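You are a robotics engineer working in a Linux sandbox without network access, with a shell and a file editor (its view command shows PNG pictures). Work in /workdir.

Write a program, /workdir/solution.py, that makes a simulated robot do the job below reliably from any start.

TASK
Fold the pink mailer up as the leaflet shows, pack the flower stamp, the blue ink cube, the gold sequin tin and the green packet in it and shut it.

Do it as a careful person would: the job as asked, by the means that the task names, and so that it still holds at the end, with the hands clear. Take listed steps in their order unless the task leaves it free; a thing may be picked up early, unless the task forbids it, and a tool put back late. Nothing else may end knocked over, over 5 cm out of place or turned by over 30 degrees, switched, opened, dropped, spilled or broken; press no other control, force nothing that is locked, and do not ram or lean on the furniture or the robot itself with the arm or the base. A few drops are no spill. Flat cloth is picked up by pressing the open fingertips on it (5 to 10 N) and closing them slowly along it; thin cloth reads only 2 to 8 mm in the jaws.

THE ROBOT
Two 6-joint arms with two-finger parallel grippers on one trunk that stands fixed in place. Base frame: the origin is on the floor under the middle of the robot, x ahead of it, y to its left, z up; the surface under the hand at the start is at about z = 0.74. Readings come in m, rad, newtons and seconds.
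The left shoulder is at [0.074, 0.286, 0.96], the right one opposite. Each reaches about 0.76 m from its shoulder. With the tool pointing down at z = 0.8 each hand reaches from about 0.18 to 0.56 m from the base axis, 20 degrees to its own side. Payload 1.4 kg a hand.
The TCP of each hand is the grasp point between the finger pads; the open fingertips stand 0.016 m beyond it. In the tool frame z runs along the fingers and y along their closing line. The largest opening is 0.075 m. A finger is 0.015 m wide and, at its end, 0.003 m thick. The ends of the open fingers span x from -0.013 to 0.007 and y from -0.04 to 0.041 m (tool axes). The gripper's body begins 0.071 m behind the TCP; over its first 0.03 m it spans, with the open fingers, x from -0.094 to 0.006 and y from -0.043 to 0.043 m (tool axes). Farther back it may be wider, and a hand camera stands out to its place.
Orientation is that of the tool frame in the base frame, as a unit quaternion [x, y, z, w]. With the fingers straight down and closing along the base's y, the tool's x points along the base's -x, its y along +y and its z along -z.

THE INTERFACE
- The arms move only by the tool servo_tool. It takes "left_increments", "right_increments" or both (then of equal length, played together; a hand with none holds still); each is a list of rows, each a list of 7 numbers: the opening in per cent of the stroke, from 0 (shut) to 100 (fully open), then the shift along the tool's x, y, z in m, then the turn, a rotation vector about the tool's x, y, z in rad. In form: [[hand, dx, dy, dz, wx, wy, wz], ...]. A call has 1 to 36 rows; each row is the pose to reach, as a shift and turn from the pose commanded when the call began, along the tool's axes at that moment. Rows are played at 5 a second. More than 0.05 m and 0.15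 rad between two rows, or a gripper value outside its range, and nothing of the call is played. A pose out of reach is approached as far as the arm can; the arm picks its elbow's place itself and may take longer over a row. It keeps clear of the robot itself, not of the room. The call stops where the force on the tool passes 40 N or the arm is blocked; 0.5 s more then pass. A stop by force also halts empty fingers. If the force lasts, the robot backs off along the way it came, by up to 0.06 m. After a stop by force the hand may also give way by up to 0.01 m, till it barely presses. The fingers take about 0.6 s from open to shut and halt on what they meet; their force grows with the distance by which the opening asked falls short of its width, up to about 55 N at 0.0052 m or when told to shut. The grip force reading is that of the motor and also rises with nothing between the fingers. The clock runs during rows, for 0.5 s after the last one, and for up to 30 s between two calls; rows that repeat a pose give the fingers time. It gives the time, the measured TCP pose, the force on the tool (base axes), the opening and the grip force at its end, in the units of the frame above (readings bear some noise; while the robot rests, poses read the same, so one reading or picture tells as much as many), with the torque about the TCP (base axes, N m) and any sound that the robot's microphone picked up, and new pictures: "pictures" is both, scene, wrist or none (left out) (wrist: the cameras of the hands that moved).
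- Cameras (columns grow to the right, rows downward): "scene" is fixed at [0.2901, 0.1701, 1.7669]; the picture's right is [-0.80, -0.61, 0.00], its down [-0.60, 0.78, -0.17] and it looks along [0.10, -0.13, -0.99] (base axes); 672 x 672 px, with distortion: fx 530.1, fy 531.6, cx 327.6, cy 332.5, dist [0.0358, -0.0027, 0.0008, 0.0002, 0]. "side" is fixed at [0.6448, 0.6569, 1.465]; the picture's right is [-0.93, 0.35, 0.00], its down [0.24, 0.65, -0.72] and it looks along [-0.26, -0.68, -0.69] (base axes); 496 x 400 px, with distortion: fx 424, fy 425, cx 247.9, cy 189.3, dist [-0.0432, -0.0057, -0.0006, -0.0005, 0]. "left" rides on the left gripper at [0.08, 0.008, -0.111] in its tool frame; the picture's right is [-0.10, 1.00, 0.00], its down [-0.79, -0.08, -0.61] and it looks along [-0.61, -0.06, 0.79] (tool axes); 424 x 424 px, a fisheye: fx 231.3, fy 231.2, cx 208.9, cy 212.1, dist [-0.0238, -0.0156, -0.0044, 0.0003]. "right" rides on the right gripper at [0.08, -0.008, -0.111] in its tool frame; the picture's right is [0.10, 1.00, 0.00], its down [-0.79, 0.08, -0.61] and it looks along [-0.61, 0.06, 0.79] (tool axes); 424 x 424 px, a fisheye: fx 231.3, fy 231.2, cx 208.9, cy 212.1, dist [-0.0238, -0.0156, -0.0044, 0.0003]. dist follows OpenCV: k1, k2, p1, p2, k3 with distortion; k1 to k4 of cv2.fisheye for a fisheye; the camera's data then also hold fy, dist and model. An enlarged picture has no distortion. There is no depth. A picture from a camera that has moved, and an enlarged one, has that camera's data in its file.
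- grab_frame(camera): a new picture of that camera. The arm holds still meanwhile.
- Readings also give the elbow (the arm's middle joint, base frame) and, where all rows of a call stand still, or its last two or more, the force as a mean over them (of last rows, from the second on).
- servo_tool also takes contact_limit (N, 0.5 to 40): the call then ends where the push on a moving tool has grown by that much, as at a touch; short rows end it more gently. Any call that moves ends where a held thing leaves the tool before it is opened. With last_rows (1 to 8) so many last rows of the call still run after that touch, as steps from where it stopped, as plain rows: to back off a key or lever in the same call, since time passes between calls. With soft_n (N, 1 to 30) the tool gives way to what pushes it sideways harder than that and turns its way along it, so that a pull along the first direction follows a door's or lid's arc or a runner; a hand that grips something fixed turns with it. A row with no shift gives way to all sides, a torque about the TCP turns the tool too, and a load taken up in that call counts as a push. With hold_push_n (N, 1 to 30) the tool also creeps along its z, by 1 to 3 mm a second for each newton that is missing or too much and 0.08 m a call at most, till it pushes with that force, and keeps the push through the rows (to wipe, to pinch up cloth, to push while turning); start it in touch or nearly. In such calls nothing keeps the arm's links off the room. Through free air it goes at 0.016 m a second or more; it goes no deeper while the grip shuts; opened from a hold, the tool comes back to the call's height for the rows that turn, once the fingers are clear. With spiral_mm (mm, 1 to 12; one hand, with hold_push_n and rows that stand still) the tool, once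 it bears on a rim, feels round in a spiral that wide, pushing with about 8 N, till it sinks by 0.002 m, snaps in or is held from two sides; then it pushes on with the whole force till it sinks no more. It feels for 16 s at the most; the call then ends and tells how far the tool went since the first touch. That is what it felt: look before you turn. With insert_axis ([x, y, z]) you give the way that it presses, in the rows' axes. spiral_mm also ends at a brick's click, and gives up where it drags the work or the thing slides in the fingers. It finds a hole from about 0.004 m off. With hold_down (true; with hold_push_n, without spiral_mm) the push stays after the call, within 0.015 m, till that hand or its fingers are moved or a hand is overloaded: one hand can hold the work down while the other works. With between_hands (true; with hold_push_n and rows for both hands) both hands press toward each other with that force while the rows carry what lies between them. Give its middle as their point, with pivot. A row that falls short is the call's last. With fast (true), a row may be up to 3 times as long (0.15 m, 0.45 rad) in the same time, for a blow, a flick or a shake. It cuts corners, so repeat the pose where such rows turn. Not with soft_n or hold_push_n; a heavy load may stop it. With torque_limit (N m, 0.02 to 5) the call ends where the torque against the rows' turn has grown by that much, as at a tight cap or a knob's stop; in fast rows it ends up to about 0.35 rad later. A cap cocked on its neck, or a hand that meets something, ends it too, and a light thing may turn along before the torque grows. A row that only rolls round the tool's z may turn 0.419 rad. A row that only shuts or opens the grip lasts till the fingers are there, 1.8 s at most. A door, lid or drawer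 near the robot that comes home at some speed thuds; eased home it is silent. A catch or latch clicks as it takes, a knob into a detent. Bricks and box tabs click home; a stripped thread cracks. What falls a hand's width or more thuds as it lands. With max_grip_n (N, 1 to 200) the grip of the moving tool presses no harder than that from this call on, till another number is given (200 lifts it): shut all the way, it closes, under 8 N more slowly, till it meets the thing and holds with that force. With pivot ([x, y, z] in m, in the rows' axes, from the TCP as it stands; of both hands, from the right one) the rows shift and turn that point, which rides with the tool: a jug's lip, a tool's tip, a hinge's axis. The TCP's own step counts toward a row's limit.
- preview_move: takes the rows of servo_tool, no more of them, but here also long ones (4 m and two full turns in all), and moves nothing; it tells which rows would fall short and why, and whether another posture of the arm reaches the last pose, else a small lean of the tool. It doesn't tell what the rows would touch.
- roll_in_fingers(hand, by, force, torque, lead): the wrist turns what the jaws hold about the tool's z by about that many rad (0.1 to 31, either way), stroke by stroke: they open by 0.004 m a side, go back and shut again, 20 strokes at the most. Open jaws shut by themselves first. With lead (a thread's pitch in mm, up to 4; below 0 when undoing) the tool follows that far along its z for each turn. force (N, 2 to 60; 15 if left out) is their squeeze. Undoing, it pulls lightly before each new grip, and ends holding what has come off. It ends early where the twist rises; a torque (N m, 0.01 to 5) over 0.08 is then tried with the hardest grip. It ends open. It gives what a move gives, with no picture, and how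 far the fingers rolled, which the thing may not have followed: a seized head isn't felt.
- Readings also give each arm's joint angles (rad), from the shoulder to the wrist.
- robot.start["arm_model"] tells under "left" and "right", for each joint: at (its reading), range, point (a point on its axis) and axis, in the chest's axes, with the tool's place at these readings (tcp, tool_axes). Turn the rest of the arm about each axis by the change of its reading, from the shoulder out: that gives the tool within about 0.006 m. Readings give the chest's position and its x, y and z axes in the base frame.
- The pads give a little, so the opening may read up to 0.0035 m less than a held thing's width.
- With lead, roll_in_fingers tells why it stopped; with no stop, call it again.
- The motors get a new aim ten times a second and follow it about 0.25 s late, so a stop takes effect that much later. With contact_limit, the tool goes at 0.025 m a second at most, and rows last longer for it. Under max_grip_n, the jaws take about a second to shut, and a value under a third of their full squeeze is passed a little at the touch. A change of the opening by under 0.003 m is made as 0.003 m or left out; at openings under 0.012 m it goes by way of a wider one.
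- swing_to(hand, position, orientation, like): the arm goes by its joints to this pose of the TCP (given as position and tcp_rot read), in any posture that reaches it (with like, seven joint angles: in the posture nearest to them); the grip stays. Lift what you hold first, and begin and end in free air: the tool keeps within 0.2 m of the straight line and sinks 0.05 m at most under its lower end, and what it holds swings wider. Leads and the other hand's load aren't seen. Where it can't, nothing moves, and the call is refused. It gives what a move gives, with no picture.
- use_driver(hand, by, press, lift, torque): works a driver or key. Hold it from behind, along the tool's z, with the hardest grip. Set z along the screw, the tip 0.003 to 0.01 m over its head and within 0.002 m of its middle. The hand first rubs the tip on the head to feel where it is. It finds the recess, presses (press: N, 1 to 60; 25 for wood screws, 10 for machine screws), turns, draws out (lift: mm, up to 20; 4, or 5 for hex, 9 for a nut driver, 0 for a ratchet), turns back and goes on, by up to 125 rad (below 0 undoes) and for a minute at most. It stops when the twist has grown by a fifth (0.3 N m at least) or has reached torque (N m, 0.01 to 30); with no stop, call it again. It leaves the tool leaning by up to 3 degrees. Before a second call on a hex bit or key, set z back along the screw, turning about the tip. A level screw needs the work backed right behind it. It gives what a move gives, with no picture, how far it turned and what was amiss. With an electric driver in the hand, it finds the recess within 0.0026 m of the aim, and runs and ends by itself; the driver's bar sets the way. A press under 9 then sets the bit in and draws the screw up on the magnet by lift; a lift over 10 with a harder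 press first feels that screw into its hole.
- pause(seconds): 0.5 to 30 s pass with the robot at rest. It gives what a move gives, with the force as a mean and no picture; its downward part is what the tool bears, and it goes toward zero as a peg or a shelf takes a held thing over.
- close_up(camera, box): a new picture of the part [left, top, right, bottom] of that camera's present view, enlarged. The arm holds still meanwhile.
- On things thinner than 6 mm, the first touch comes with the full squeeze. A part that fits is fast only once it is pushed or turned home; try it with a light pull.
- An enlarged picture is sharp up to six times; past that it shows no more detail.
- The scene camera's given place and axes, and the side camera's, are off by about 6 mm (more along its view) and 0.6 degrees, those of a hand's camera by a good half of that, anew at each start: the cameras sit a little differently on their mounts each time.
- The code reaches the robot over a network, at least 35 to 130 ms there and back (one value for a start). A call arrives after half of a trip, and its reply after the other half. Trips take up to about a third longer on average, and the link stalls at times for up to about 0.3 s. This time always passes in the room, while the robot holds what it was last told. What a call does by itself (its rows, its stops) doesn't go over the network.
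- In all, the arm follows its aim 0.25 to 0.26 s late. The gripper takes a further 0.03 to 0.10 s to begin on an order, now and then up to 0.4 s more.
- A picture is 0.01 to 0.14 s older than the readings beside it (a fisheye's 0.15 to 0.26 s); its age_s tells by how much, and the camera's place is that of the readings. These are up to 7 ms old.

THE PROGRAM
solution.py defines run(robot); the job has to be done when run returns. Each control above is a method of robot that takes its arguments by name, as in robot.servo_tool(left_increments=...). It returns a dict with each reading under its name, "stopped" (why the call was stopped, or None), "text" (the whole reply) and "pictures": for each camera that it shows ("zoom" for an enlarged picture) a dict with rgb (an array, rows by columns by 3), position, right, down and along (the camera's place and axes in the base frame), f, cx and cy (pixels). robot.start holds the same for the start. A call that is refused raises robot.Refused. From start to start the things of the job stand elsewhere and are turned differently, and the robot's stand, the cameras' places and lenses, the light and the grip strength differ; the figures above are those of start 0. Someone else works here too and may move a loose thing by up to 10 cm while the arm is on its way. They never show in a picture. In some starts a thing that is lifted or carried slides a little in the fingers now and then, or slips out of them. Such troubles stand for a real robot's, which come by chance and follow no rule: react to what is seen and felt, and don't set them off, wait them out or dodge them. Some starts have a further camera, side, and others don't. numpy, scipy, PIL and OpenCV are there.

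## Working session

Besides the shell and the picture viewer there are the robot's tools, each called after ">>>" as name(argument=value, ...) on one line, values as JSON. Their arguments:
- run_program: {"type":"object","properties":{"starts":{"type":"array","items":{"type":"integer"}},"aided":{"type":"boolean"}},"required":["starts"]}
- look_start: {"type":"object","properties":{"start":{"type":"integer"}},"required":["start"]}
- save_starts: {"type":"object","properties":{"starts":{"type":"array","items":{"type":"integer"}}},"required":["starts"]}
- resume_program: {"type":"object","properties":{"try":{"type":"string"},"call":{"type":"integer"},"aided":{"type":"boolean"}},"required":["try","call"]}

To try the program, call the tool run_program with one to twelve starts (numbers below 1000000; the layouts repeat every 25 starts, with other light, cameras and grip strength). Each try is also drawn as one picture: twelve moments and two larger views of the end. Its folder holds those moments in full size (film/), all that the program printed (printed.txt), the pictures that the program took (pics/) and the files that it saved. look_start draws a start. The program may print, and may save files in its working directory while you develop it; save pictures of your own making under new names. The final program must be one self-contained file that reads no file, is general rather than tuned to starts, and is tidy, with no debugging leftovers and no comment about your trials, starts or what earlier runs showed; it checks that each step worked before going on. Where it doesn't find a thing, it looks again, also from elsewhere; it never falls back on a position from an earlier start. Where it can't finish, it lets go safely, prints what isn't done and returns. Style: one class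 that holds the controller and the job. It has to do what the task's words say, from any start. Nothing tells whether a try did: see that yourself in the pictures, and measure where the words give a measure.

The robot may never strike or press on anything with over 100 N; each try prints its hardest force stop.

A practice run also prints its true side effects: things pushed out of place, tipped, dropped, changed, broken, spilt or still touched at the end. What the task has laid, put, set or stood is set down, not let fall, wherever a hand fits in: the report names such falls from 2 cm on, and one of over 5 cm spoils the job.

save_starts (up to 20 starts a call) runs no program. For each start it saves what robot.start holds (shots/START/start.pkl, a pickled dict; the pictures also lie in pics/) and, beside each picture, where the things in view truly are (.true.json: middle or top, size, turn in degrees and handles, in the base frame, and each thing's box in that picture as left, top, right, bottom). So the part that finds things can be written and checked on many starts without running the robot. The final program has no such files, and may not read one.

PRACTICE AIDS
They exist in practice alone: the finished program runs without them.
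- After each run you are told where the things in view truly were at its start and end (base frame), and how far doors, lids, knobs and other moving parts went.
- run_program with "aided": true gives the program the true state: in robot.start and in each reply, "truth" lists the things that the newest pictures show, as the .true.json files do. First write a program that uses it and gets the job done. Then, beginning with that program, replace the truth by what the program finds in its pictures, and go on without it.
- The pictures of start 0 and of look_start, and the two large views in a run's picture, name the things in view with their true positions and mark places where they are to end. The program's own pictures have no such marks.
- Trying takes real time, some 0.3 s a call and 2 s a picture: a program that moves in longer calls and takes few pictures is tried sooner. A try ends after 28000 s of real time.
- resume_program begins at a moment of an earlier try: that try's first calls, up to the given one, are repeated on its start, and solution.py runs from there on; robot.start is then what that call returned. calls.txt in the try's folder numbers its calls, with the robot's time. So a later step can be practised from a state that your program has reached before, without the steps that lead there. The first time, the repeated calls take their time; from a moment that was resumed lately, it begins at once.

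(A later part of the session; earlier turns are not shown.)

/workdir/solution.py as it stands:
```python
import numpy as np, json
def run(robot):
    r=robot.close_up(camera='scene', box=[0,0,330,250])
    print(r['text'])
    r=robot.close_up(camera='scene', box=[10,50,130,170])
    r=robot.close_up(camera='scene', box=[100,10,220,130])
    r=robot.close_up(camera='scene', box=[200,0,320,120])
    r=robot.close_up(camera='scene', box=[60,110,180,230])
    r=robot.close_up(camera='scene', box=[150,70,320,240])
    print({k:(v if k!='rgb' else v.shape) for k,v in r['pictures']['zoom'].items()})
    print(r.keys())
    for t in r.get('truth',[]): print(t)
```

```bash
mkdir -p /workdir/dev; cd /workdir/dev; cat > lib.py <<'E'
import numpy as np, cv2, pickle, os, json, time
from scipy.spatial.transform import Rotation as Rot, Slerp
np.set_printoptions(precision=4, suppress=True, linewidth=170)
DOWN=np.diag([-1.,1.,-1.])
def Rx(a): return Rot.from_euler('x',a,degrees=True).as_matrix()
def Ry(a): return Rot.from_euler('y',a,degrees=True).as_matrix()
def Rz(a): return Rot.from_euler('z',a,degrees=True).as_matrix()
def A(*a): return np.array(a,float)
def project(pic,P):
    P=np.asarray(P,float).reshape(-1,3)-pic['position']
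    x,y,z=P@np.asarray(pic['right']),P@np.asarray(pic['down']),P@np.asarray(pic['along'])
    fy=pic.get('fy',pic['f']); d=pic.get('dist')
    if pic.get('model')=='fisheye':
        r=np.hypot(x,y)+1e-12; t=np.arctan2(r,z); t2=t*t
        s=t*(1+t2*(d[0]+t2*(d[1]+t2*(d[2]+t2*d[3]))))/r; x,y=x*s,y*s
    else:
        x,y=x/z,y/z
        if d is not None:
            r2=x*x+y*y; k=1+r2*(d[0]+r2*(d[1]+r2*d[4]))
            x,y=x*k+2*d[2]*x*y+d[3]*(r2+2*x*x), y*k+d[2]*(r2+2*y*y)+2*d[3]*x*y
    return np.c_[pic['f']*x+pic['cx'],fy*y+pic['cy']]
class Dev:
    def __init__(s,robot,state=None):
        s.robot=robot; s.r=dict(robot.start); s.n=0; s.pics=dict(robot.start.get('pictures',{})); s.truth={}
        s.cmd={h:s.pose(h) for h in('left','right')}; s.grip={'left':100.,'right':100.}; s.mem={}
        s.note(robot.start)
        if state:
            st=pickle.load(open(state,'rb'))
            s.cmd,s.grip,s.n,s.mem=st['cmd'],st['grip'],st['n'],st['mem']
            s.r={**st['r'],**s.r}; s.pics={**st['pics'],**s.pics}; s.truth={**st['truth'],**s.truth}
    def note(s,r):
        s.r.update({k:v for k,v in r.items() if k not in('pictures','truth')})
        for k,p in r.get('pictures',{}).items(): s.pics[k]=p
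        for t in r.get('truth',[]) or []: s.truth[t['name']]=dict(t,n=s.n)
    def call(s,name,**kw):
        r=getattr(s.robot,name)(**kw); s.n+=1; s.note(r); s.last=r
        return r
    def save(s):
        pickle.dump(dict(cmd=s.cmd,grip=s.grip,n=s.n,mem=s.mem,r=s.r,truth=s.truth,pics={k:{a:b for a,b in p.items() if a!='rgb'} for k,p in s.pics.items()}),open(f'state_{s.n}.pkl','wb'))
        print('saved state',s.n)
    def pose(s,h): return np.array(s.r[h+'_position'],float),Rot.from_quat(s.r[h+'_tcp_rot']).as_matrix()
    def F(s,h): return np.array(s.r[h+'_contact_force'])
    def dense(s,h,way,step,turn):
        p,R=s.cmd[h]; g=s.grip[h]; out=[]
        for w in way:
            p1=p if w[0] is None else np.asarray(w[0],float); R1=R if len(w)<2 or w[1] is None else w[1]; g1=g if len(w)<3 or w[2] is None else w[2]
            rv=Rot.from_matrix(R.T@R1).as_rotvec()
            n=max(1,int(np.ceil(max(np.linalg.norm(p1-p)/step,np.linalg.norm(rv)/turn)-1e-6)))
            for i in range(1,n+1): out.append((p+(p1-p)*i/n,R@Rot.from_rotvec(rv*i/n).as_matrix(),g+(g1-g)*i/n))
            p,R,g=p1,R1,g1
        return out
    def move(s,left=None,right=None,step=.03,turn=.12,pictures=None,quiet=False,**kw):
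        ways={h:s.dense(h,w,step,turn) for h,w in(('left',left),('right',right)) if w}
        n=max(len(w) for w in ways.values())
        for w in ways.values(): w+= [w[-1]]*(n-len(w))
        for i in range(0,n,36):
            args={}
            for h,w in ways.items():
                p0,R0=s.cmd[h]
                args[h+'_increments']=[[float(np.clip(g,0,100)),*map(float,R0.T@(p-p0)),*map(float,Rot.from_matrix(R0.T@R).as_rotvec())] for p,R,g in w[i:i+36]]
            if pictures and i+36>=n: args['pictures']=pictures
            r=s.call('servo_tool',**args,**kw)
            for h,w in ways.items():
                p,R,g=w[i:i+36][-1]; s.cmd[h]=(p,R); s.grip[h]=g
                if r['stopped']: s.cmd[h]=s.pose(h)
            if r['stopped']: print('STOPPED',r['stopped']); break
        if not quiet:
            for h in ways: s.show(h)
        return r
    def show(s,h):
        p,R=s.pose(h); pc,Rc=s.cmd[h]
        print(f'#{s.n} t={s.r["t"]} {h} p={p} err={np.round((p-pc)*1000,1)} rot={np.round(np.degrees(Rot.from_matrix(R@Rc.T).as_rotvec()),1)} F={s.F(h)} gap={s.r[h+"_finger_gap"]} gf={s.r[h+"_grasp_force"]} q={np.round(np.delete(s.r[h+"_joint angles"],2),2)}')
    def zoom(s,cam,P,half):
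        pic=s.pics[cam]; uv=project(pic,P)[0]
        d=np.linalg.norm(np.asarray(P)-pic['position']); k=half*pic['f']/d
        W,H={'scene':(672,672),'side':(496,400)}.get(cam,(424,424))
        u=np.clip(uv[0],k,W-k); v=np.clip(uv[1],k*H/W,H-k*H/W)
        r=s.call('close_up',camera=cam,box=[int(u-k),int(v-k*H/W),int(u+k),int(v+k*H/W)])
        return r['pictures']['zoom']
    def angles(s):
        print('   angles:',', '.join(f"{k[12:]} {t['now']:.0f}{'' if t['n']==s.n else '*'}" for k,t in sorted(s.truth.items()) if 'now' in t))
        m=s.truth['pink mailer']; print('   mailer',m['centre'],m['yaw']+90,m['tilt'])
    def box(s):
        m=s.truth['pink mailer']; return A(*m['centre'][:2],.74),Rz(m['yaw']+90)
E
cat > ../mk.sh <<'E'
#!/bin/bash
cat /workdir/dev/lib.py "$@" > /workdir/solution.py
E
chmod +x ../mk.sh
cat > e1.py <<'E'
def run(robot):
    d=Dev(robot)
    c,B=d.box()
    d.move(left=[(A(.2,.48,.95),Rz(45)@DOWN)],right=[(A(.2,-.4,.95),DOWN)],pictures='both')
    print(d.last['text'])
    d.zoom('scene',c+B@A(.09,0,0),.27)
    for x,y in [(0,.13),(0,-.13),(.2,.06),(.2,-.06),(-.06,0)]:
        d.zoom('scene',c+B@A(x,y,0),.12)
    P=A(.45,.2,.86)
    for a,g in [(70,100),(-20,100),(-20,0),(25,0)]:
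        d.move(left=[(P,Rz(a)@DOWN,g),(None,),(None,)],pictures='wrist')
        d.zoom('side',P+A(0,0,.06),.16)
        d.zoom('side',P+A(0,0,.02),.07)
    d.save()
E
../mk.sh e1.py
```

```text
(no output)
```

>>> run_program(starts=[9], aided=true)

```text
start 9: the program ran to its end; ended at 16 s after 19 calls; force stops 0; side effects: none; picture: runs/004_start9/film.png
truly, at the start (base frame, m): pink mailer middle [0.374, 0.173, 0.741], turned -92.0 degrees; flower stamp middle [0.409, -0.306, 0.757], turned -50.0 degrees; pink mailer inside top [0.378, 0.173, 0.743], turned -92.0 degrees; blue ink cube middle [0.469, -0.265, 0.757], turned -64.0 degrees; gold sequin tin middle [0.531, -0.223, 0.757], turned -56.0 degrees; green packet middle [0.591, -0.183, 0.757], turned -52.0 degrees; pink mailer right front ear middle [0.279, 0.054, 0.741], turned to -0.0 degrees (shut 90.0, open 0.0); pink mailer front wall middle [0.282, 0.176, 0.741], turned to 0.0 degrees (shut 90.0, open 0.0); pink mailer right outer wall middle [0.37, 0.043, 0.741], turned to 0.0 degrees (shut 90.0, open 0.0); pink mailer right wall top middle [0.369, 0.008, 0.741], turned to 0.0 degrees (shut 90.0, open 0.0); pink mailer right inner wall middle [0.368, -0.026, 0.741], turned to 0.0 degrees (shut 90.0, open 0.0); pink mailer right back ear middle [0.462, 0.048, 0.741], turned to 0.0 degrees (shut 90.0, open 0.0); pink mailer left front ear middle [0.286, 0.298, 0.741], turned to -0.0 degrees (shut 90.0, open 0.0); pink mailer back wall middle [0.468, 0.17, 0.741], turned to -0.0 degrees (shut 90.0, open 0.0); pink mailer left outer wall middle [0.378, 0.303, 0.741], turned to 0.0 degrees (shut 90.0, open 0.0); swap goods board middle [0.5, -0.244, 0.744], turned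 -56.0 degrees
truly, at the end (base frame, m): pink mailer middle [0.374, 0.173, 0.741], turned -92.0 degrees; flower stamp middle [0.409, -0.306, 0.757], turned -50.0 degrees; pink mailer inside top [0.378, 0.173, 0.743], turned -92.0 degrees; blue ink cube middle [0.469, -0.265, 0.757], turned -64.0 degrees; gold sequin tin middle [0.531, -0.223, 0.757], turned -56.0 degrees; green packet middle [0.591, -0.183, 0.757], turned -52.0 degrees; pink mailer back wall middle [0.468, 0.17, 0.741], turned to -0.0 degrees (shut 90.0, open 0.0); pink mailer left back ear middle [0.47, 0.293, 0.741], turned to 0.0 degrees (shut 90.0, open 0.0); pink mailer lid middle [0.559, 0.168, 0.741], turned to -0.0 degrees (shut 90.0, open 0.0); pink mailer left outer wall middle [0.378, 0.303, 0.741], turned to 0.0 degrees (shut 90.0, open 0.0); pink mailer left lid wing middle [0.563, 0.278, 0.741], turned to 0.0 degrees (shut 90.0, open 0.0); pink mailer left wall top middle [0.379, 0.338, 0.741], turned to 0.0 degrees (shut 90.0, open 0.0); pink mailer right back ear middle [0.462, 0.048, 0.741], turned to 0.0 degrees (shut 90.0, open 0.0); pink mailer front wall middle [0.282, 0.176, 0.741], turned to 0.0 degrees (shut 90.0, open 0.0); pink mailer right outer wall middle [0.37, 0.043, 0.741], turned to 0.0 degrees (shut 90.0, open 0.0); pink mailer right lid wing middle [0.556, 0.057, 0.741], turned to 0.0 degrees (shut 90.0, open 0.0)
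truly, parts that move: pink mailer right front ear turns from 90 (shut) to 0 (open) degrees: -0 at the start, -0 to -0 on the way, -0 at the end; pink mailer front wall turns from 90 (shut) to 0 (open) degrees: 0 at the start, 0 to 0 on the way, 0 at the end; pink mailer right outer wall turns from 90 (shut) to 0 (open) degrees: 0 at the start, 0 to 0 on the way, 0 at the end; pink mailer right wall top turns from 90 (shut) to 0 (open) degrees: 0 at the start, 0 to 0 on the way, 0 at the end; pink mailer right inner wall turns from 90 (shut) to 0 (open) degrees: 0 at the start, 0 to 0 on the way, 0 at the end; pink mailer right back ear turns from 90 (shut) to 0 (open) degrees: 0 at the start, 0 to 0 on the way, 0 at the end; pink mailer left front ear turns from 90 (shut) to 0 (open) degrees: -0 at the start, -0 to -0 on the way, -0 at the end; pink mailer back wall turns from 90 (shut) to 0 (open) degrees: -0 at the start, -0 to -0 on the way, -0 at the end
#1 t=3.4 left p=[0.1993 0.4802 0.9492] err=[-0.7  0.2 -0.8] rot=[-0.  -0.  -0.1] F=[-0.1 -1.  -0.9] gap=0.0749 gf=0.0 q=[-0.89  0.    1.94  1.19  1.57 -0.11]
#1 t=3.4 right p=[ 0.1982 -0.4009  0.9523] err=[-1.8 -0.9  2.3] rot=[-0.2  0.1 -0.1] F=[-0.3  0.4  0.2] gap=0.0749 gf=0.0 q=[-0.5  -0.24  2.15  1.24  1.57 -0.5 ]
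t: 3.4
left_position: [0.1993, 0.4802, 0.9492]
left_tcp_rot: [-0.382, 0.924, 0.0, 0.0]
left_contact_force: [-0.1, -1.0, -0.9]
left_torque: [-0.02, -0.01, 0.0]
left_finger_gap: 0.0749
left_grasp_force: 0.0
left_joint angles: [-0.892, 0.005, 0.0, 1.943, 1.194, 1.569, -0.108]
left_elbow: [0.073, 0.3161, 1.224]
right_position: [0.1982, -0.4009, 0.9523]
right_tcp_rot: [0.001, 1.0, -0.002, -0.001]
right_contact_force: [-0.3, 0.4, 0.2]
right_torque: [-0.04, 0.01, -0.01]
right_finger_gap: 0.0749
right_grasp_force: 0.0
right_joint angles: [-0.504, -0.241, 0.0, 2.147, 1.236, 1.574, -0.503]
right_elbow: [0.022, -0.2789, 1.2161]
left joints allow a turn about the tool's z of: [2.094, -2.269]
right joints allow a turn about the tool's z of: [2.793, -1.571]
chest position: [0.0002, 0.0, 0.9601]
chest axes: [[1.0, 0.0, 0.0], [0.0, 1.0, 0.0], [0.0, 0.0, 1.0]]
#8 t=7.4 left p=[0.4479 0.1985 0.8627] err=[-2.1 -1.5  2.7] rot=[ 0.  -0.3 -0.2] F=[-0.4 -0.1  0.3] gap=0.0749 gf=0.1 q=[0.15 0.59 1.53 1.02 1.57 1.37]
#11 t=11.3 left p=[0.4503 0.1997 0.86  ] err=[ 0.3 -0.3  0. ] rot=[ 0.1 -0.1  0.3] F=[0.2 0.1 1.1] gap=0.0749 gf=0.0 q=[ 0.26  0.75  1.27  1.12  1.57 -0.08]
#14 t=13.0 left p=[0.4503 0.1994 0.8601] err=[ 0.3 -0.6  0.1] rot=[ 0.1 -0.  -0. ] F=[ 1.  -0.3 -0.7] gap=0.0 gf=41.2 q=[ 0.26  0.75  1.27  1.12  1.57 -0.09]
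#17 t=15.4 left p=[0.45   0.1993 0.8601] err=[ 0.  -0.7  0.1] rot=[-0.2  0.2 -0.2] F=[ 2.9  0.  -0.5] gap=0.0 gf=41.2 q=[0.19 0.71 1.34 1.09 1.57 0.62]
saved state 19
```

```bash
cd /workdir; ls runs/004_start9 runs/004_start9/pics; cat > mo.py <<'E'
#!/usr/bin/env python3
import sys,os
from PIL import Image, ImageDraw
cols=int(sys.argv[1]); w=int(sys.argv[2]); fs=sys.argv[3:]
ims=[Image.open(f).convert('RGB') for f in fs]
ims=[i.resize((w,int(w*i.size[1]/i.size[0])),Image.LANCZOS) for i in ims]
rows=[ims[i:i+cols] for i in range(0,len(ims),cols)]
H=[max(i.size[1] for i in r) for r in rows]
W=Image.new('RGB',(cols*w,sum(H)))
for k,(f,i) in enumerate(zip(fs,ims)):
    d=ImageDraw.Draw(i); d.rectangle([0,0,90,12],fill=(0,0,0)); d.text((2,0),os.path.basename(f)[:-4],fill=(255,255,0))
    W.paste(i,(k%cols*w,sum(H[:k//cols])))
W.save('/workdir/v/a.png')
E
chmod +x mo.py; ./mo.py 3 600 runs/004_start9/pics/00[2-7]_zoom.png; cp v/a.png v/b.png;  ./mo.py 4 450 $(ls runs/004_start9/pics/*_zoom.png | tail -8)  $(ls runs/004_start9/pics/*_left.png | tail -4)
```

```text
runs/004_start9:
calls.txt
film
film.png
pics
printed.txt
solution.py
state_19.pkl

runs/004_start9/pics:
000_left.json
000_left.png
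000_right.json
000_right.png
000_scene.json
000_scene.png
000_side.json
000_side.png
001_left.json
001_left.png
001_right.json
001_right.png
001_scene.json
001_scene.png
002_zoom.json
002_zoom.png
003_zoom.json
003_zoom.png
004_zoom.json
004_zoom.png
005_zoom.json
005_zoom.png
006_zoom.json
006_zoom.png
007_zoom.json
007_zoom.png
008_left.json
008_left.png
009_zoom.json
009_zoom.png
010_zoom.json
010_zoom.png
011_left.json
011_left.png
013_zoom.json
013_zoom.png
014_zoom.json
014_zoom.png
015_left.json
015_left.png
016_zoom.json
016_zoom.png
017_zoom.json
017_zoom.png
018_left.json
018_left.png
019_zoom.json
019_zoom.png
020_zoom.json
020_zoom.png
```

View /workdir/v/b.png

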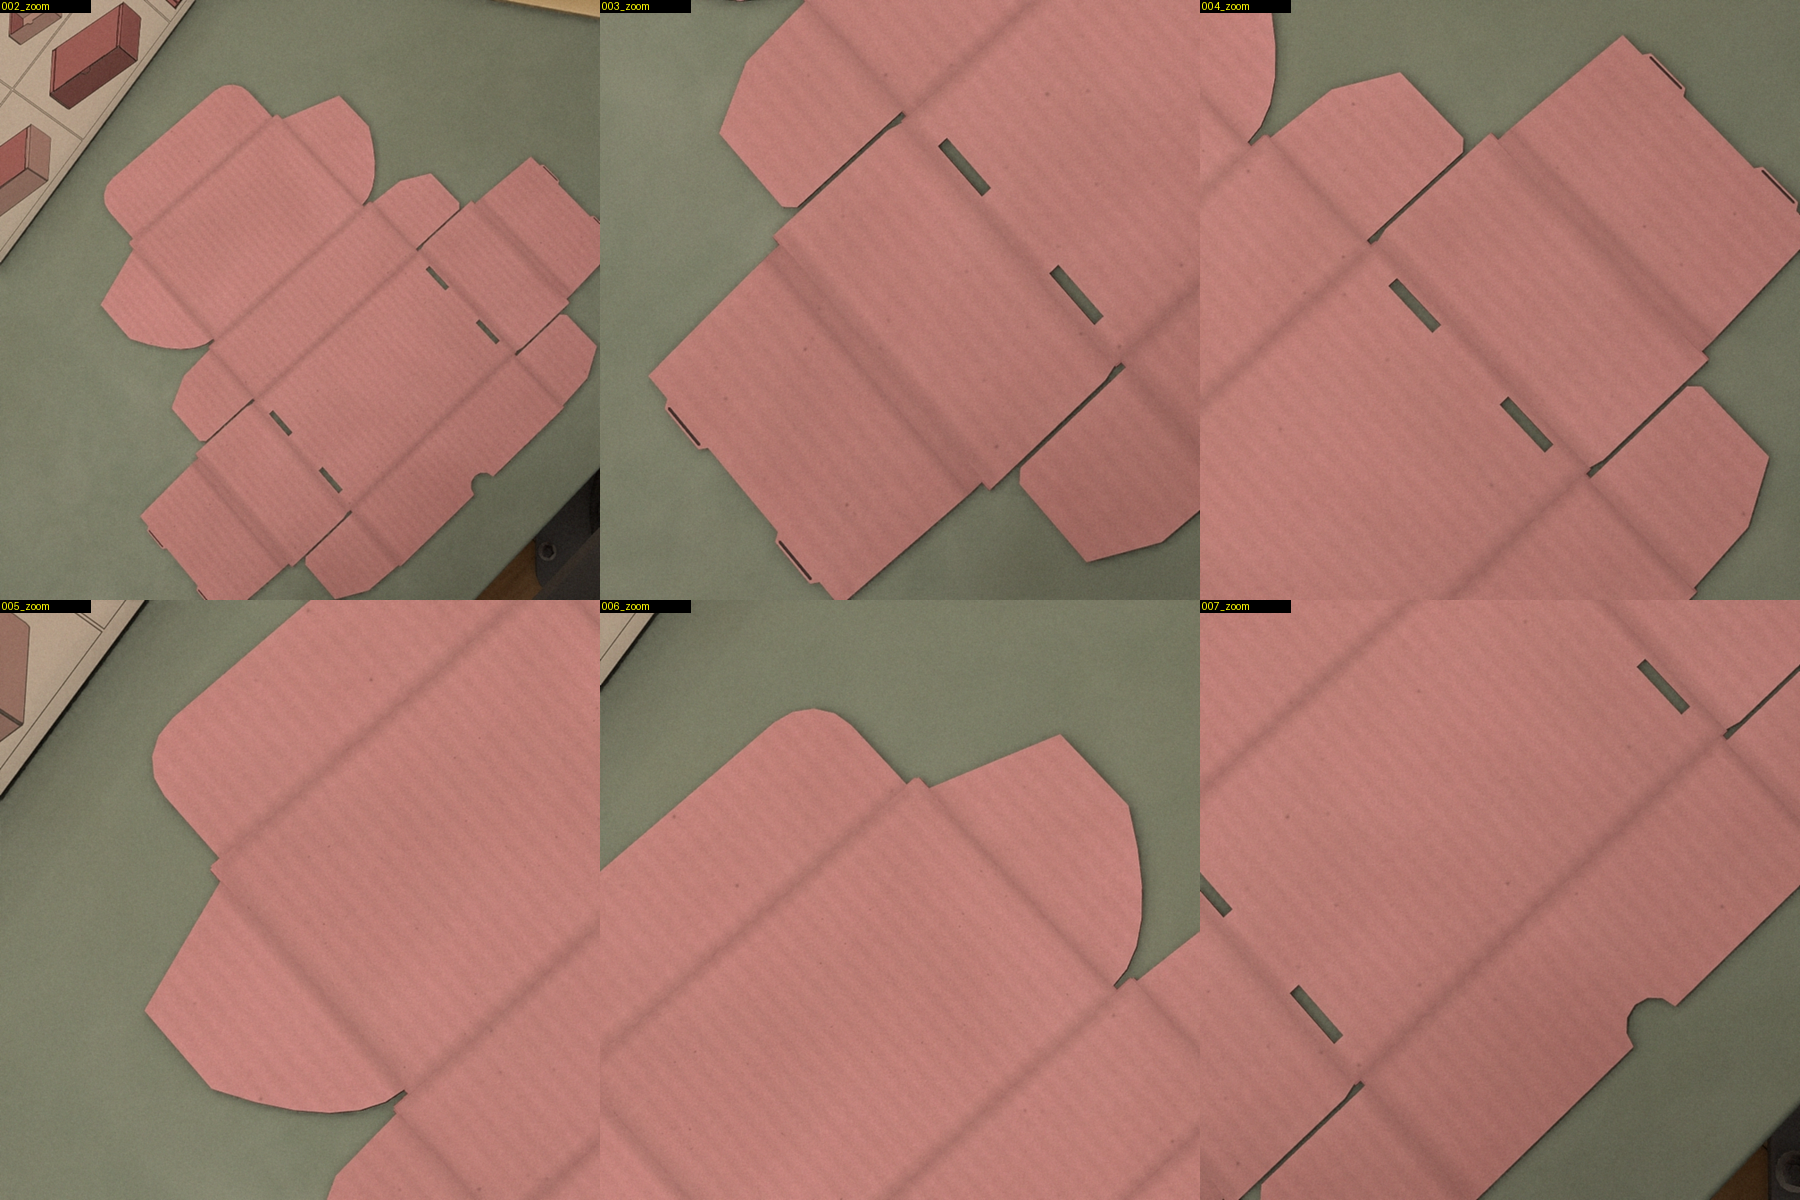

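View /workdir/v/a.png

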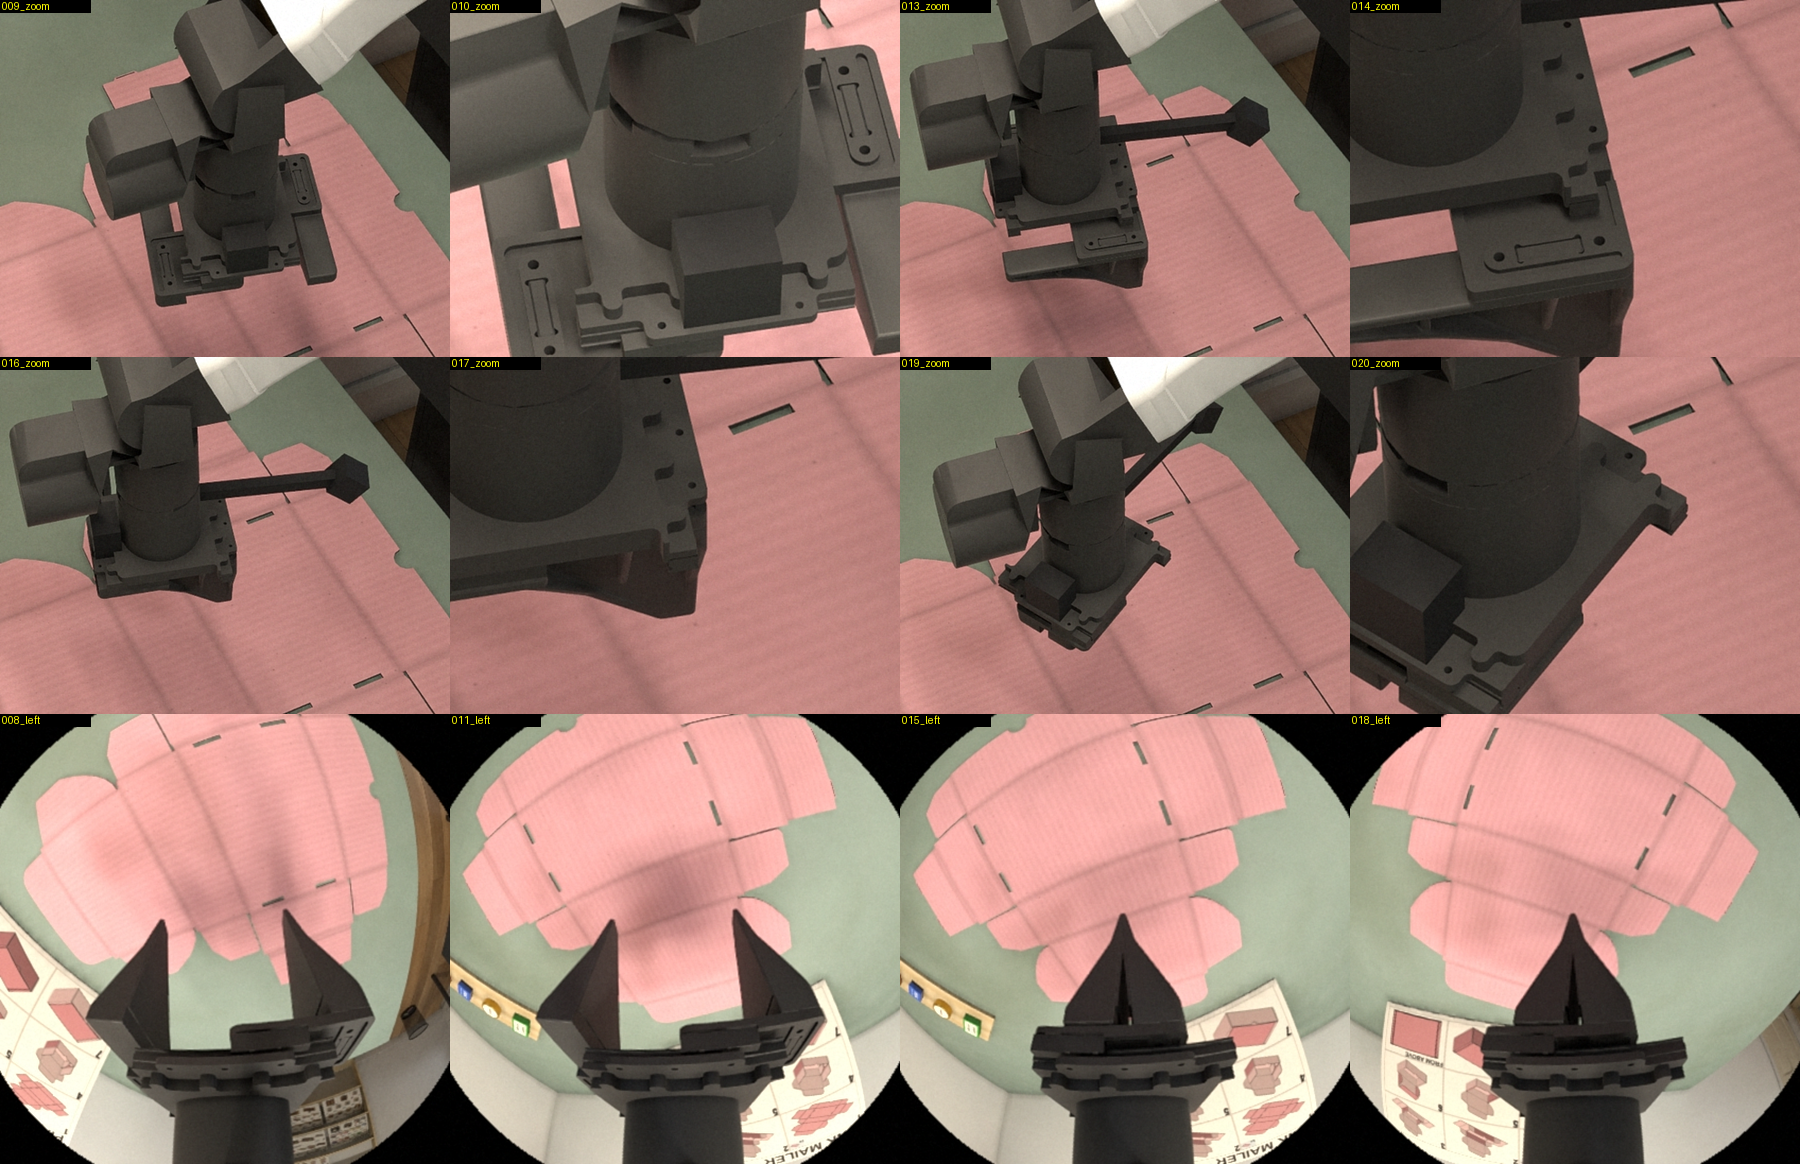

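```bash
cd /workdir; cat > dev/util.py <<'E'
import sys; sys.path.insert(0,'/workdir/dev')
from lib import *
from PIL import Image
def load(f):
    p=json.load(open(f[:-4]+'.json')); p={k:(np.array(v) if isinstance(v,list) else v) for k,v in p.items()}
    p['rgb']=np.array(Image.open(f).convert('RGB')); return p
E
cat > /tmp/r.py <<'E'
import sys; sys.path.insert(0,'/workdir/dev')
from util import *
c=A(.374,.173,.743); B=Rz(-2)
def rect(p,x0,x1,y0,y1,k):
    X,Y=np.meshgrid(np.arange(x0,x1,1/k),np.arange(y0,y1,1/k))
    P=np.c_[X.ravel(),Y.ravel(),0*X.ravel()]/1000@B.T+c
    uv=project(p,P).reshape(*X.shape,2).astype(np.float32)
    return cv2.remap(p['rgb'],uv[...,0],uv[...,1],cv2.INTER_CUBIC)
k=3.5
x0,x1,y0,y1=-140,330,-250,250
out=rect(load('runs/004_start9/pics/002_zoom.png'),x0,x1,y0,y1,k)
for i in [3,4,5,6,7]:
    im=rect(load(f'runs/004_start9/pics/00{i}_zoom.png'),x0,x1,y0,y1,k); m=cv2.erode((im.sum(2)>30).astype(np.uint8),np.ones((7,7)))>0; out[m]=im[m]
np.save('/tmp/rect.npy',out)
f=out.astype(float); m=((f[...,0]-f[...,1])/(f.sum(2)+1)>.065).astype(np.uint8)
cs,h=cv2.findContours(m,cv2.RETR_CCOMP,cv2.CHAIN_APPROX_NONE)
for cc in cs:
    if len(cc)>150:
        a=cv2.approxPolyDP(cc,1.8,True)[:,0]/k+[x0,y0]
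        print(len(cc),np.round(a,1).tolist())
Image.fromarray(out).save('v/a.png')
E
python3 /tmp/r.py
cat > dev/e2.py <<'E'
def run(robot):
    d=Dev(robot)
    # right hand is the camera, left hand is the object
    d.move(left=[(A(.3,.2,.95),DOWN)],right=[(A(.3,-.2,.95),DOWN)])
    Rr=Rx(45)@Rz(90)@DOWN
    for Rl,pl in [(DOWN,A(.35,.1,.92)),(Rz(-80)@DOWN,A(.35,.1,.92))]:
      for g in (100,0):
        d.move(left=[(pl,Rl,g),(None,),(None,)],right=[(A(.35,-.08,.96),Rr,100)],pictures='wrist')
        d.zoom('right',pl+A(0,0,.04),.09)
    d.move(left=[(A(.3,.25,.95),DOWN)],right=[(A(.3,-.2,.95),DOWN)])
    for Rl in [Ry(-80)@DOWN, Ry(-80)@Rz(90)@DOWN, Ry(-80)@Rz(-90)@DOWN]:
      for g in (100,0):
        pl=A(.5,.2,.98)
        d.move(left=[(pl,Rl,g),(None,),(None,)])
        d.zoom('scene',pl-A(.05,0,0),.1)
    d.save()
E
./mk.sh dev/e2.py
```

```text
213 [[329.7, 92.9], [328.0, 94.9], [329.7, 122.0], [329.7, 96.3], [328.3, 96.0], [328.6, 95.1], [329.7, 95.4]]
7588 [[-50.0, -244.6], [-65.1, -229.4], [-67.7, -175.1], [-71.7, -174.3], [-72.3, -169.7], [-72.6, -116.3], [-71.1, -111.1], [-71.7, -108.6], [-73.1, -108.0], [-73.7, -108.9], [-73.1, -160.3], [-76.9, -164.3], [-79.1, -164.9], [-115.1, -164.9], [-124.0, -150.3], [-129.7, -138.9], [-131.7, -109.1], [-133.7, -107.7], [-134.3, -100.6], [-134.3, -23.7], [-128.9, -21.7], [-124.6, -17.1], [-123.4, -12.9], [-125.1, -6.9], [-129.1, -2.9], [-133.7, -1.7], [-134.6, 0.3], [-134.9, 81.1], [-132.6, 86.6], [-130.9, 114.9], [-118.3, 138.3], [-116.6, 140.0], [-79.1, 140.0], [-75.4, 136.6], [-74.9, 135.1], [-74.9, 84.9], [-74.3, 83.7], [-73.4, 84.0], [-72.3, 87.1], [-73.7, 91.7], [-74.0, 148.6], [-73.1, 150.0], [-69.7, 150.6], [-67.4, 210.9], [-62.0, 216.6], [-55.7, 216.6], [-53.4, 219.4], [-34.3, 219.7], [-30.3, 216.6], [8.6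, 216.9], [11.1, 219.7], [30.0, 220.0], [31.1, 219.7], [33.4, 216.9], [44.0, 216.9], [44.6, 215.4], [47.7, 151.4], [48.3, 150.6], [51.4, 150.6], [52.0, 149.7], [52.9, 93.4], [51.4, 86.9], [52.3, 84.6], [53.4, 84.3], [54.0, 85.1], [53.4, 135.7], [54.3, 137.4], [57.1, 140.3], [59.7, 140.9], [95.1, 140.9], [109.4, 116.0], [111.7, 85.4], [114.9, 82.9], [114.9, 77.4], [115.4, 76.9], [116.6, 77.4], [117.7, 85.1], [121.4, 93.1], [128.3, 102.3], [142.0, 114.6], [161.4, 127.1], [166.9, 130.0], [206.9, 130.0], [226.6, 77.7], [232.6, 77.4], [233.7, 76.3], [234.6, 72.0], [267.7, 72.3], [276.3, 70.6], [284.0, 65.1], [288.3, 58.6], [290.3, 46.9], [291.4, -70.6], [289.7, -79.1], [284.9, -86.3], [277.7, -91.1], [269.4, -92.9], [236.3, -92.9], [235.4, -94.3], [235.4, -96.9], [234.0, -98.6], [228.9, -98.6], [227.4, -100.3], [209.7, -151.4], [169.4, -152.0], [152.9, -142.9], [142.0, -135.1], [129.4, -123.7], [123.1, -115.4], [119.1, -106.9], [118.0, -99.7], [116.9, -99.1], [116.3, -99.7], [116.3, -105.4], [113.1, -108.6], [111.4, -138.9], [98.3, -163.1], [85.4, -164.0], [60.3, -164.0], [56.0, -160.3], [55.4, -108.3], [54.3, -107.1], [52.9, -110.6], [54.6, -118.3], [54.6, -172.6], [54.0, -173.7], [50.3, -174.6], [47.7, -240.6], [36.6, -241.1], [34.3, -244.0], [14.6, -244.3], [11.7, -241.4], [-17.7, -241.1], [-28.0, -241.4], [-31.1, -244.6]]
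197 [[9.4, 78.3], [11.1, 77.7], [34.0, 78.0], [34.6, 80.9], [33.1, 82.3], [10.0, 82.0]]
198 [[-55.4, 78.3], [-54.6, 77.4], [-30.6, 77.7], [-30.0, 80.3], [-30.6, 81.7], [-53.4, 82.0], [-55.1, 81.4]]
198 [[10.6, -104.9], [11.1, -105.4], [35.1, -105.1], [36.0, -102.6], [35.4, -101.1], [11.1, -101.1]]
198 [[-54.3, -104.6], [-53.7, -105.7], [-30.0, -105.7], [-28.9, -104.9], [-28.9, -102.0], [-30.0, -101.4], [-53.1, -101.4], [-54.0, -102.0]]
```

View /workdir/v/a.png

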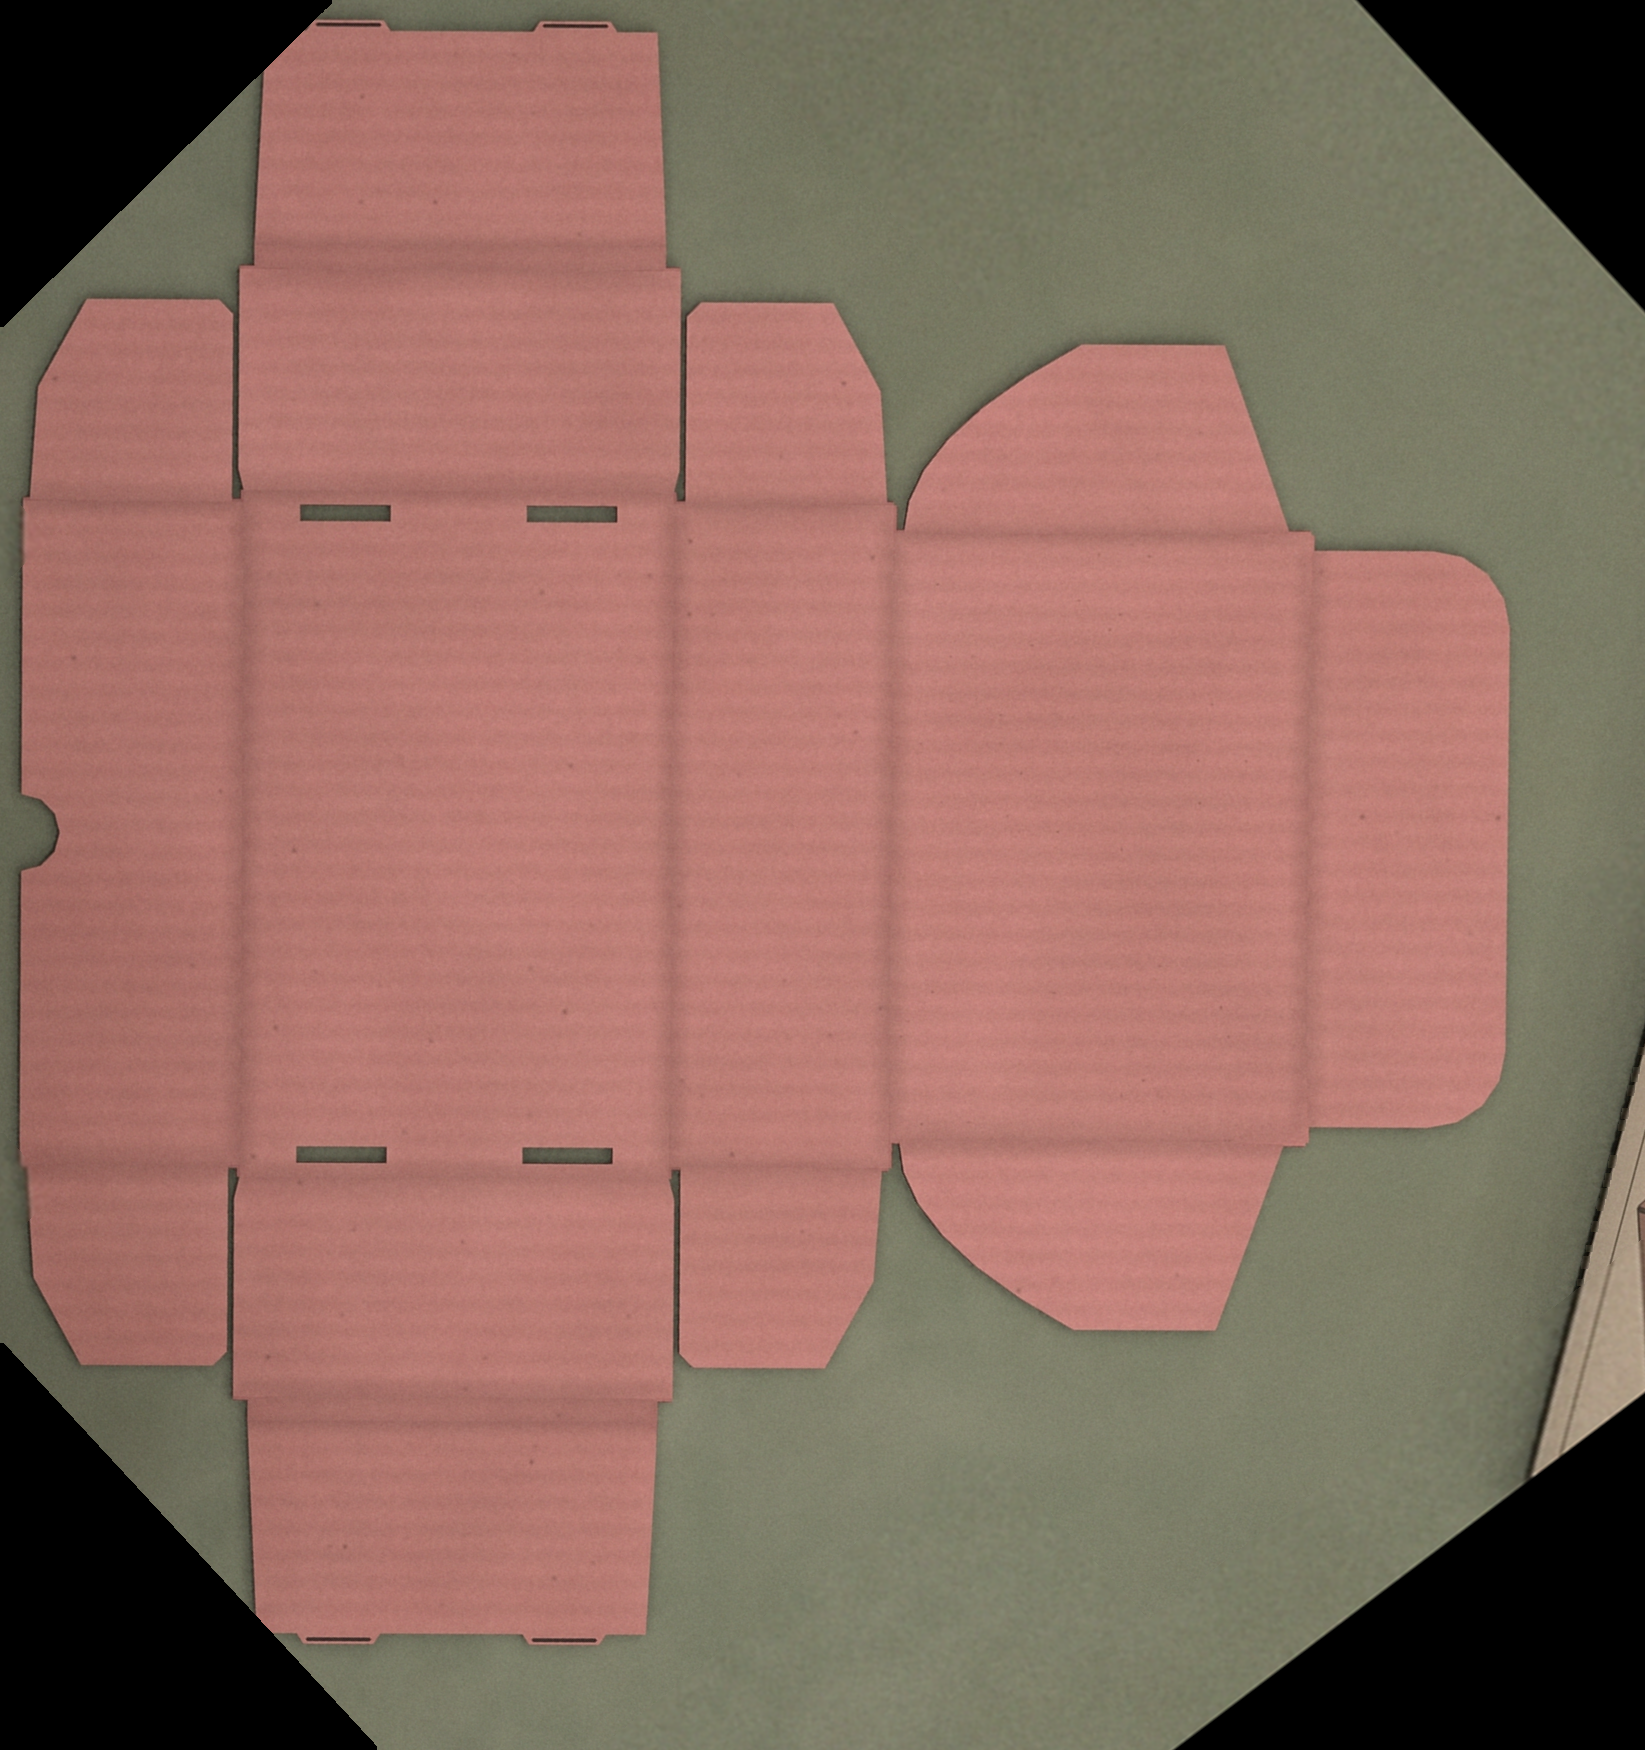

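>>> run_program(starts=[9], aided=true)

```text
start 9: the program ran to its end; ended at 35 s after 22 calls; force stops 0; side effects: none; picture: runs/005_start9/film.png
truly, at the start (base frame, m): pink mailer middle [0.374, 0.173, 0.741], turned -92.0 degrees; flower stamp middle [0.409, -0.306, 0.757], turned -50.0 degrees; pink mailer inside top [0.378, 0.173, 0.743], turned -92.0 degrees; blue ink cube middle [0.469, -0.265, 0.757], turned -64.0 degrees; gold sequin tin middle [0.531, -0.223, 0.757], turned -56.0 degrees; green packet middle [0.591, -0.183, 0.757], turned -52.0 degrees; pink mailer right front ear middle [0.279, 0.054, 0.741], turned to -0.0 degrees (shut 90.0, open 0.0); pink mailer front wall middle [0.282, 0.176, 0.741], turned to 0.0 degrees (shut 90.0, open 0.0); pink mailer right outer wall middle [0.37, 0.043, 0.741], turned to 0.0 degrees (shut 90.0, open 0.0); pink mailer right wall top middle [0.369, 0.008, 0.741], turned to 0.0 degrees (shut 90.0, open 0.0); pink mailer right inner wall middle [0.368, -0.026, 0.741], turned to 0.0 degrees (shut 90.0, open 0.0); pink mailer right back ear middle [0.462, 0.048, 0.741], turned to 0.0 degrees (shut 90.0, open 0.0); pink mailer left front ear middle [0.286, 0.298, 0.741], turned to -0.0 degrees (shut 90.0, open 0.0); pink mailer back wall middle [0.468, 0.17, 0.741], turned to -0.0 degrees (shut 90.0, open 0.0); pink mailer left outer wall middle [0.378, 0.303, 0.741], turned to 0.0 degrees (shut 90.0, open 0.0); swap goods board middle [0.5, -0.244, 0.744], turned -56.0 degrees
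truly, at the end (base frame, m): pink mailer middle [0.374, 0.173, 0.741], turned -92.0 degrees; flower stamp middle [0.409, -0.306, 0.757], turned -50.0 degrees; pink mailer inside top [0.378, 0.173, 0.743], turned -92.0 degrees; blue ink cube middle [0.469, -0.265, 0.757], turned -64.0 degrees; gold sequin tin middle [0.531, -0.223, 0.757], turned -56.0 degrees; green packet middle [0.591, -0.183, 0.757], turned -52.0 degrees; pink mailer back wall middle [0.468, 0.17, 0.741], turned to -0.0 degrees (shut 90.0, open 0.0); pink mailer lid middle [0.559, 0.168, 0.741], turned to -0.0 degrees (shut 90.0, open 0.0); pink mailer left lid wing middle [0.563, 0.278, 0.741], turned to 0.0 degrees (shut 90.0, open 0.0); pink mailer left back ear middle [0.47, 0.293, 0.741], turned to 0.0 degrees (shut 90.0, open 0.0); pink mailer tuck flap middle [0.646, 0.165, 0.741], turned to -0.0 degrees (shut 90.0, open 0.0); pink mailer right lid wing middle [0.556, 0.057, 0.741], turned to 0.0 degrees (shut 90.0, open 0.0); pink mailer right back ear middle [0.462, 0.048, 0.741], turned to 0.0 degrees (shut 90.0, open 0.0); pink mailer left outer wall middle [0.378, 0.303, 0.741], turned to 0.0 degrees (shut 90.0, open 0.0); pink mailer right inner wall middle [0.368, -0.026, 0.741], turned to 0.0 degrees (shut 90.0, open 0.0); swap goods board middle [0.5, -0.244, 0.744], turned -56.0 degrees
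truly, parts that move: pink mailer right front ear turns from 90 (shut) to 0 (open) degrees: -0 at the start, -0 to -0 on the way, -0 at the end; pink mailer front wall turns from 90 (shut) to 0 (open) degrees: 0 at the start, 0 to 0 on the way, 0 at the end; pink mailer right outer wall turns from 90 (shut) to 0 (open) degrees: 0 at the start, 0 to 0 on the way, 0 at the end; pink mailer right wall top turns from 90 (shut) to 0 (open) degrees: 0 at the start, 0 to 0 on the way, 0 at the end; pink mailer right inner wall turns from 90 (shut) to 0 (open) degrees: 0 at the start, 0 to 0 on the way, 0 at the end; pink mailer right back ear turns from 90 (shut) to 0 (open) degrees: 0 at the start, 0 to 0 on the way, 0 at the end; pink mailer left front ear turns from 90 (shut) to 0 (open) degrees: -0 at the start, -0 to -0 on the way, -0 at the end; pink mailer back wall turns from 90 (shut) to 0 (open) degrees: -0 at the start, -0 to -0 on the way, -0 at the end
 err=[ 0.1 -0.8  1.7] rot=[-0.3 -0.3 -0.1] F=[-1.3  0.3 -0.3] gap=0.0749 gf=0.1 q=[0.54 0.46 1.48 1.19 1.57 0.54]
#2 t=5.2 right p=[ 0.3496 -0.0821  0.96  ] err=[-0.4 -2.1  0. ] rot=[ 0.   0.  -0.4] F=[-1.   0.   0.1] gap=0.0749 gf=0.0 q=[ 0.43  0.08  1.92  0.74  0.87 -0.99]
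#4 t=6.8 left p=[0.349  0.0994 0.9216] err=[-1.  -0.6  1.6] rot=[-0.2  0.  -0.2] F=[ 0.4 -0.1 -0.3] gap=0.0 gf=41.2 q=[0.54 0.47 1.48 1.19 1.57 0.54]
#4 t=6.8 right p=[ 0.3506 -0.0816  0.9598] err=[ 0.6 -1.6 -0.2] rot=[-0.1 -0.1 -0.1] F=[-1.2  0.2  0.3] gap=0.0749 gf=0.0 q=[ 0.43  0.09  1.91  0.75  0.87 -1.  ]
#6 t=10.2 left p=[0.3495 0.1003 0.92  ] err=[-0.5  0.3  0. ] rot=[-0.   0.3  0.1] F=[-0.7  0.3 -1.1] gap=0.0749 gf=0.1 q=[ 0.68  0.45  1.51  1.19  1.57 -0.71]
#6 t=10.2 right p=[ 0.3507 -0.0816  0.9599] err=[ 0.7 -1.6 -0.1] rot=[-0.1 -0.1 -0.1] F=[-0.7  1.1  0.1] gap=0.0749 gf=0.1 q=[ 0.43  0.09  1.91  0.75  0.87 -1.  ]
#8 t=11.9 left p=[0.35   0.1009 0.9204] err=[0.  0.9 0.4] rot=[-0.1  0.1  0.1] F=[ 0.   0.  -0.7] gap=0.0 gf=43.2 q=[ 0.68  0.45  1.51  1.18  1.57 -0.71]
#8 t=11.9 right p=[ 0.3507 -0.0816  0.9599] err=[ 0.7 -1.6 -0.1] rot=[-0.1 -0.1 -0.1] F=[-1.6 -0.1 -0.6] gap=0.0749 gf=0.0 q=[ 0.43  0.09  1.91  0.75  0.87 -1.  ]
#10 t=15.5 left p=[0.3011 0.2498 0.949 ] err=[ 1.1 -0.2 -1. ] rot=[ 0.2 -0.1 -0.5] F=[ 1.1  0.  -0.9] gap=0.0 gf=42.7 q=[0.18 0.07 1.87 1.2  1.57 0.17]
#10 t=15.5 right p=[ 0.3005 -0.2003  0.9501] err=[ 0.5 -0.3  0.1] rot=[-0.  -0.2  0.1] F=[-0.5  0.4 -0.2] gap=0.0749 gf=0.0 q=[0.34 0.12 1.82 1.2  1.57 0.34]
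#11 t=18.9 left p=[0.5003 0.1986 0.981 ] err=[ 0.3 -1.4  1. ] rot=[-0.2  0.1 -0.3] F=[-0.7 -0.4 -0.2] gap=0.0749 gf=0.1 q=[ 0.34  0.04  2.44 -0.72  1.9   0.06]
#13 t=20.7 left p=[0.5006 0.1991 0.9806] err=[ 0.6 -0.9  0.6] rot=[-0.2  0.1 -0.1] F=[ 0.3 -0.2  0.5] gap=0.0 gf=41.5 q=[ 0.34  0.04  2.44 -0.73  1.9   0.06]
#15 t=24.6 left p=[0.5003 0.2003 0.98  ] err=[0.3 0.3 0. ] rot=[ 0.1 -0.1  0.1] F=[-0.4 -0.3  0.2] gap=0.0749 gf=0.1 q=[ 0.2   0.13  2.59 -0.98  1.77  1.6 ]
#17 t=26.4 left p=[0.5002 0.2002 0.98  ] err=[0.2 0.2 0. ] rot=[ 0.2 -0.1  0. ] F=[-0.4  0.6 -0.2] gap=0.0 gf=40.7 q=[ 0.2   0.13  2.59 -0.98  1.77  1.6 ]
#19 t=32.9 left p=[0.5011 0.1986 0.98  ] err=[ 1.1 -1.4  0. ] rot=[-0.2  0.1  0. ] F=[-0.5  0.4  0.2] gap=0.0746 gf=0.1 q=[ 0.48  0.22  2.46 -0.92  2.04 -1.48]
#21 t=34.5 left p=[0.5008 0.1995 0.98  ] err=[ 0.8 -0.5  0. ] rot=[-0.1 -0.1  0.1] F=[ 0.1 -0.6 -0.2] gap=0.0 gf=43.2 q=[ 0.48  0.22  2.47 -0.93  2.04 -1.48]
saved state 22
```

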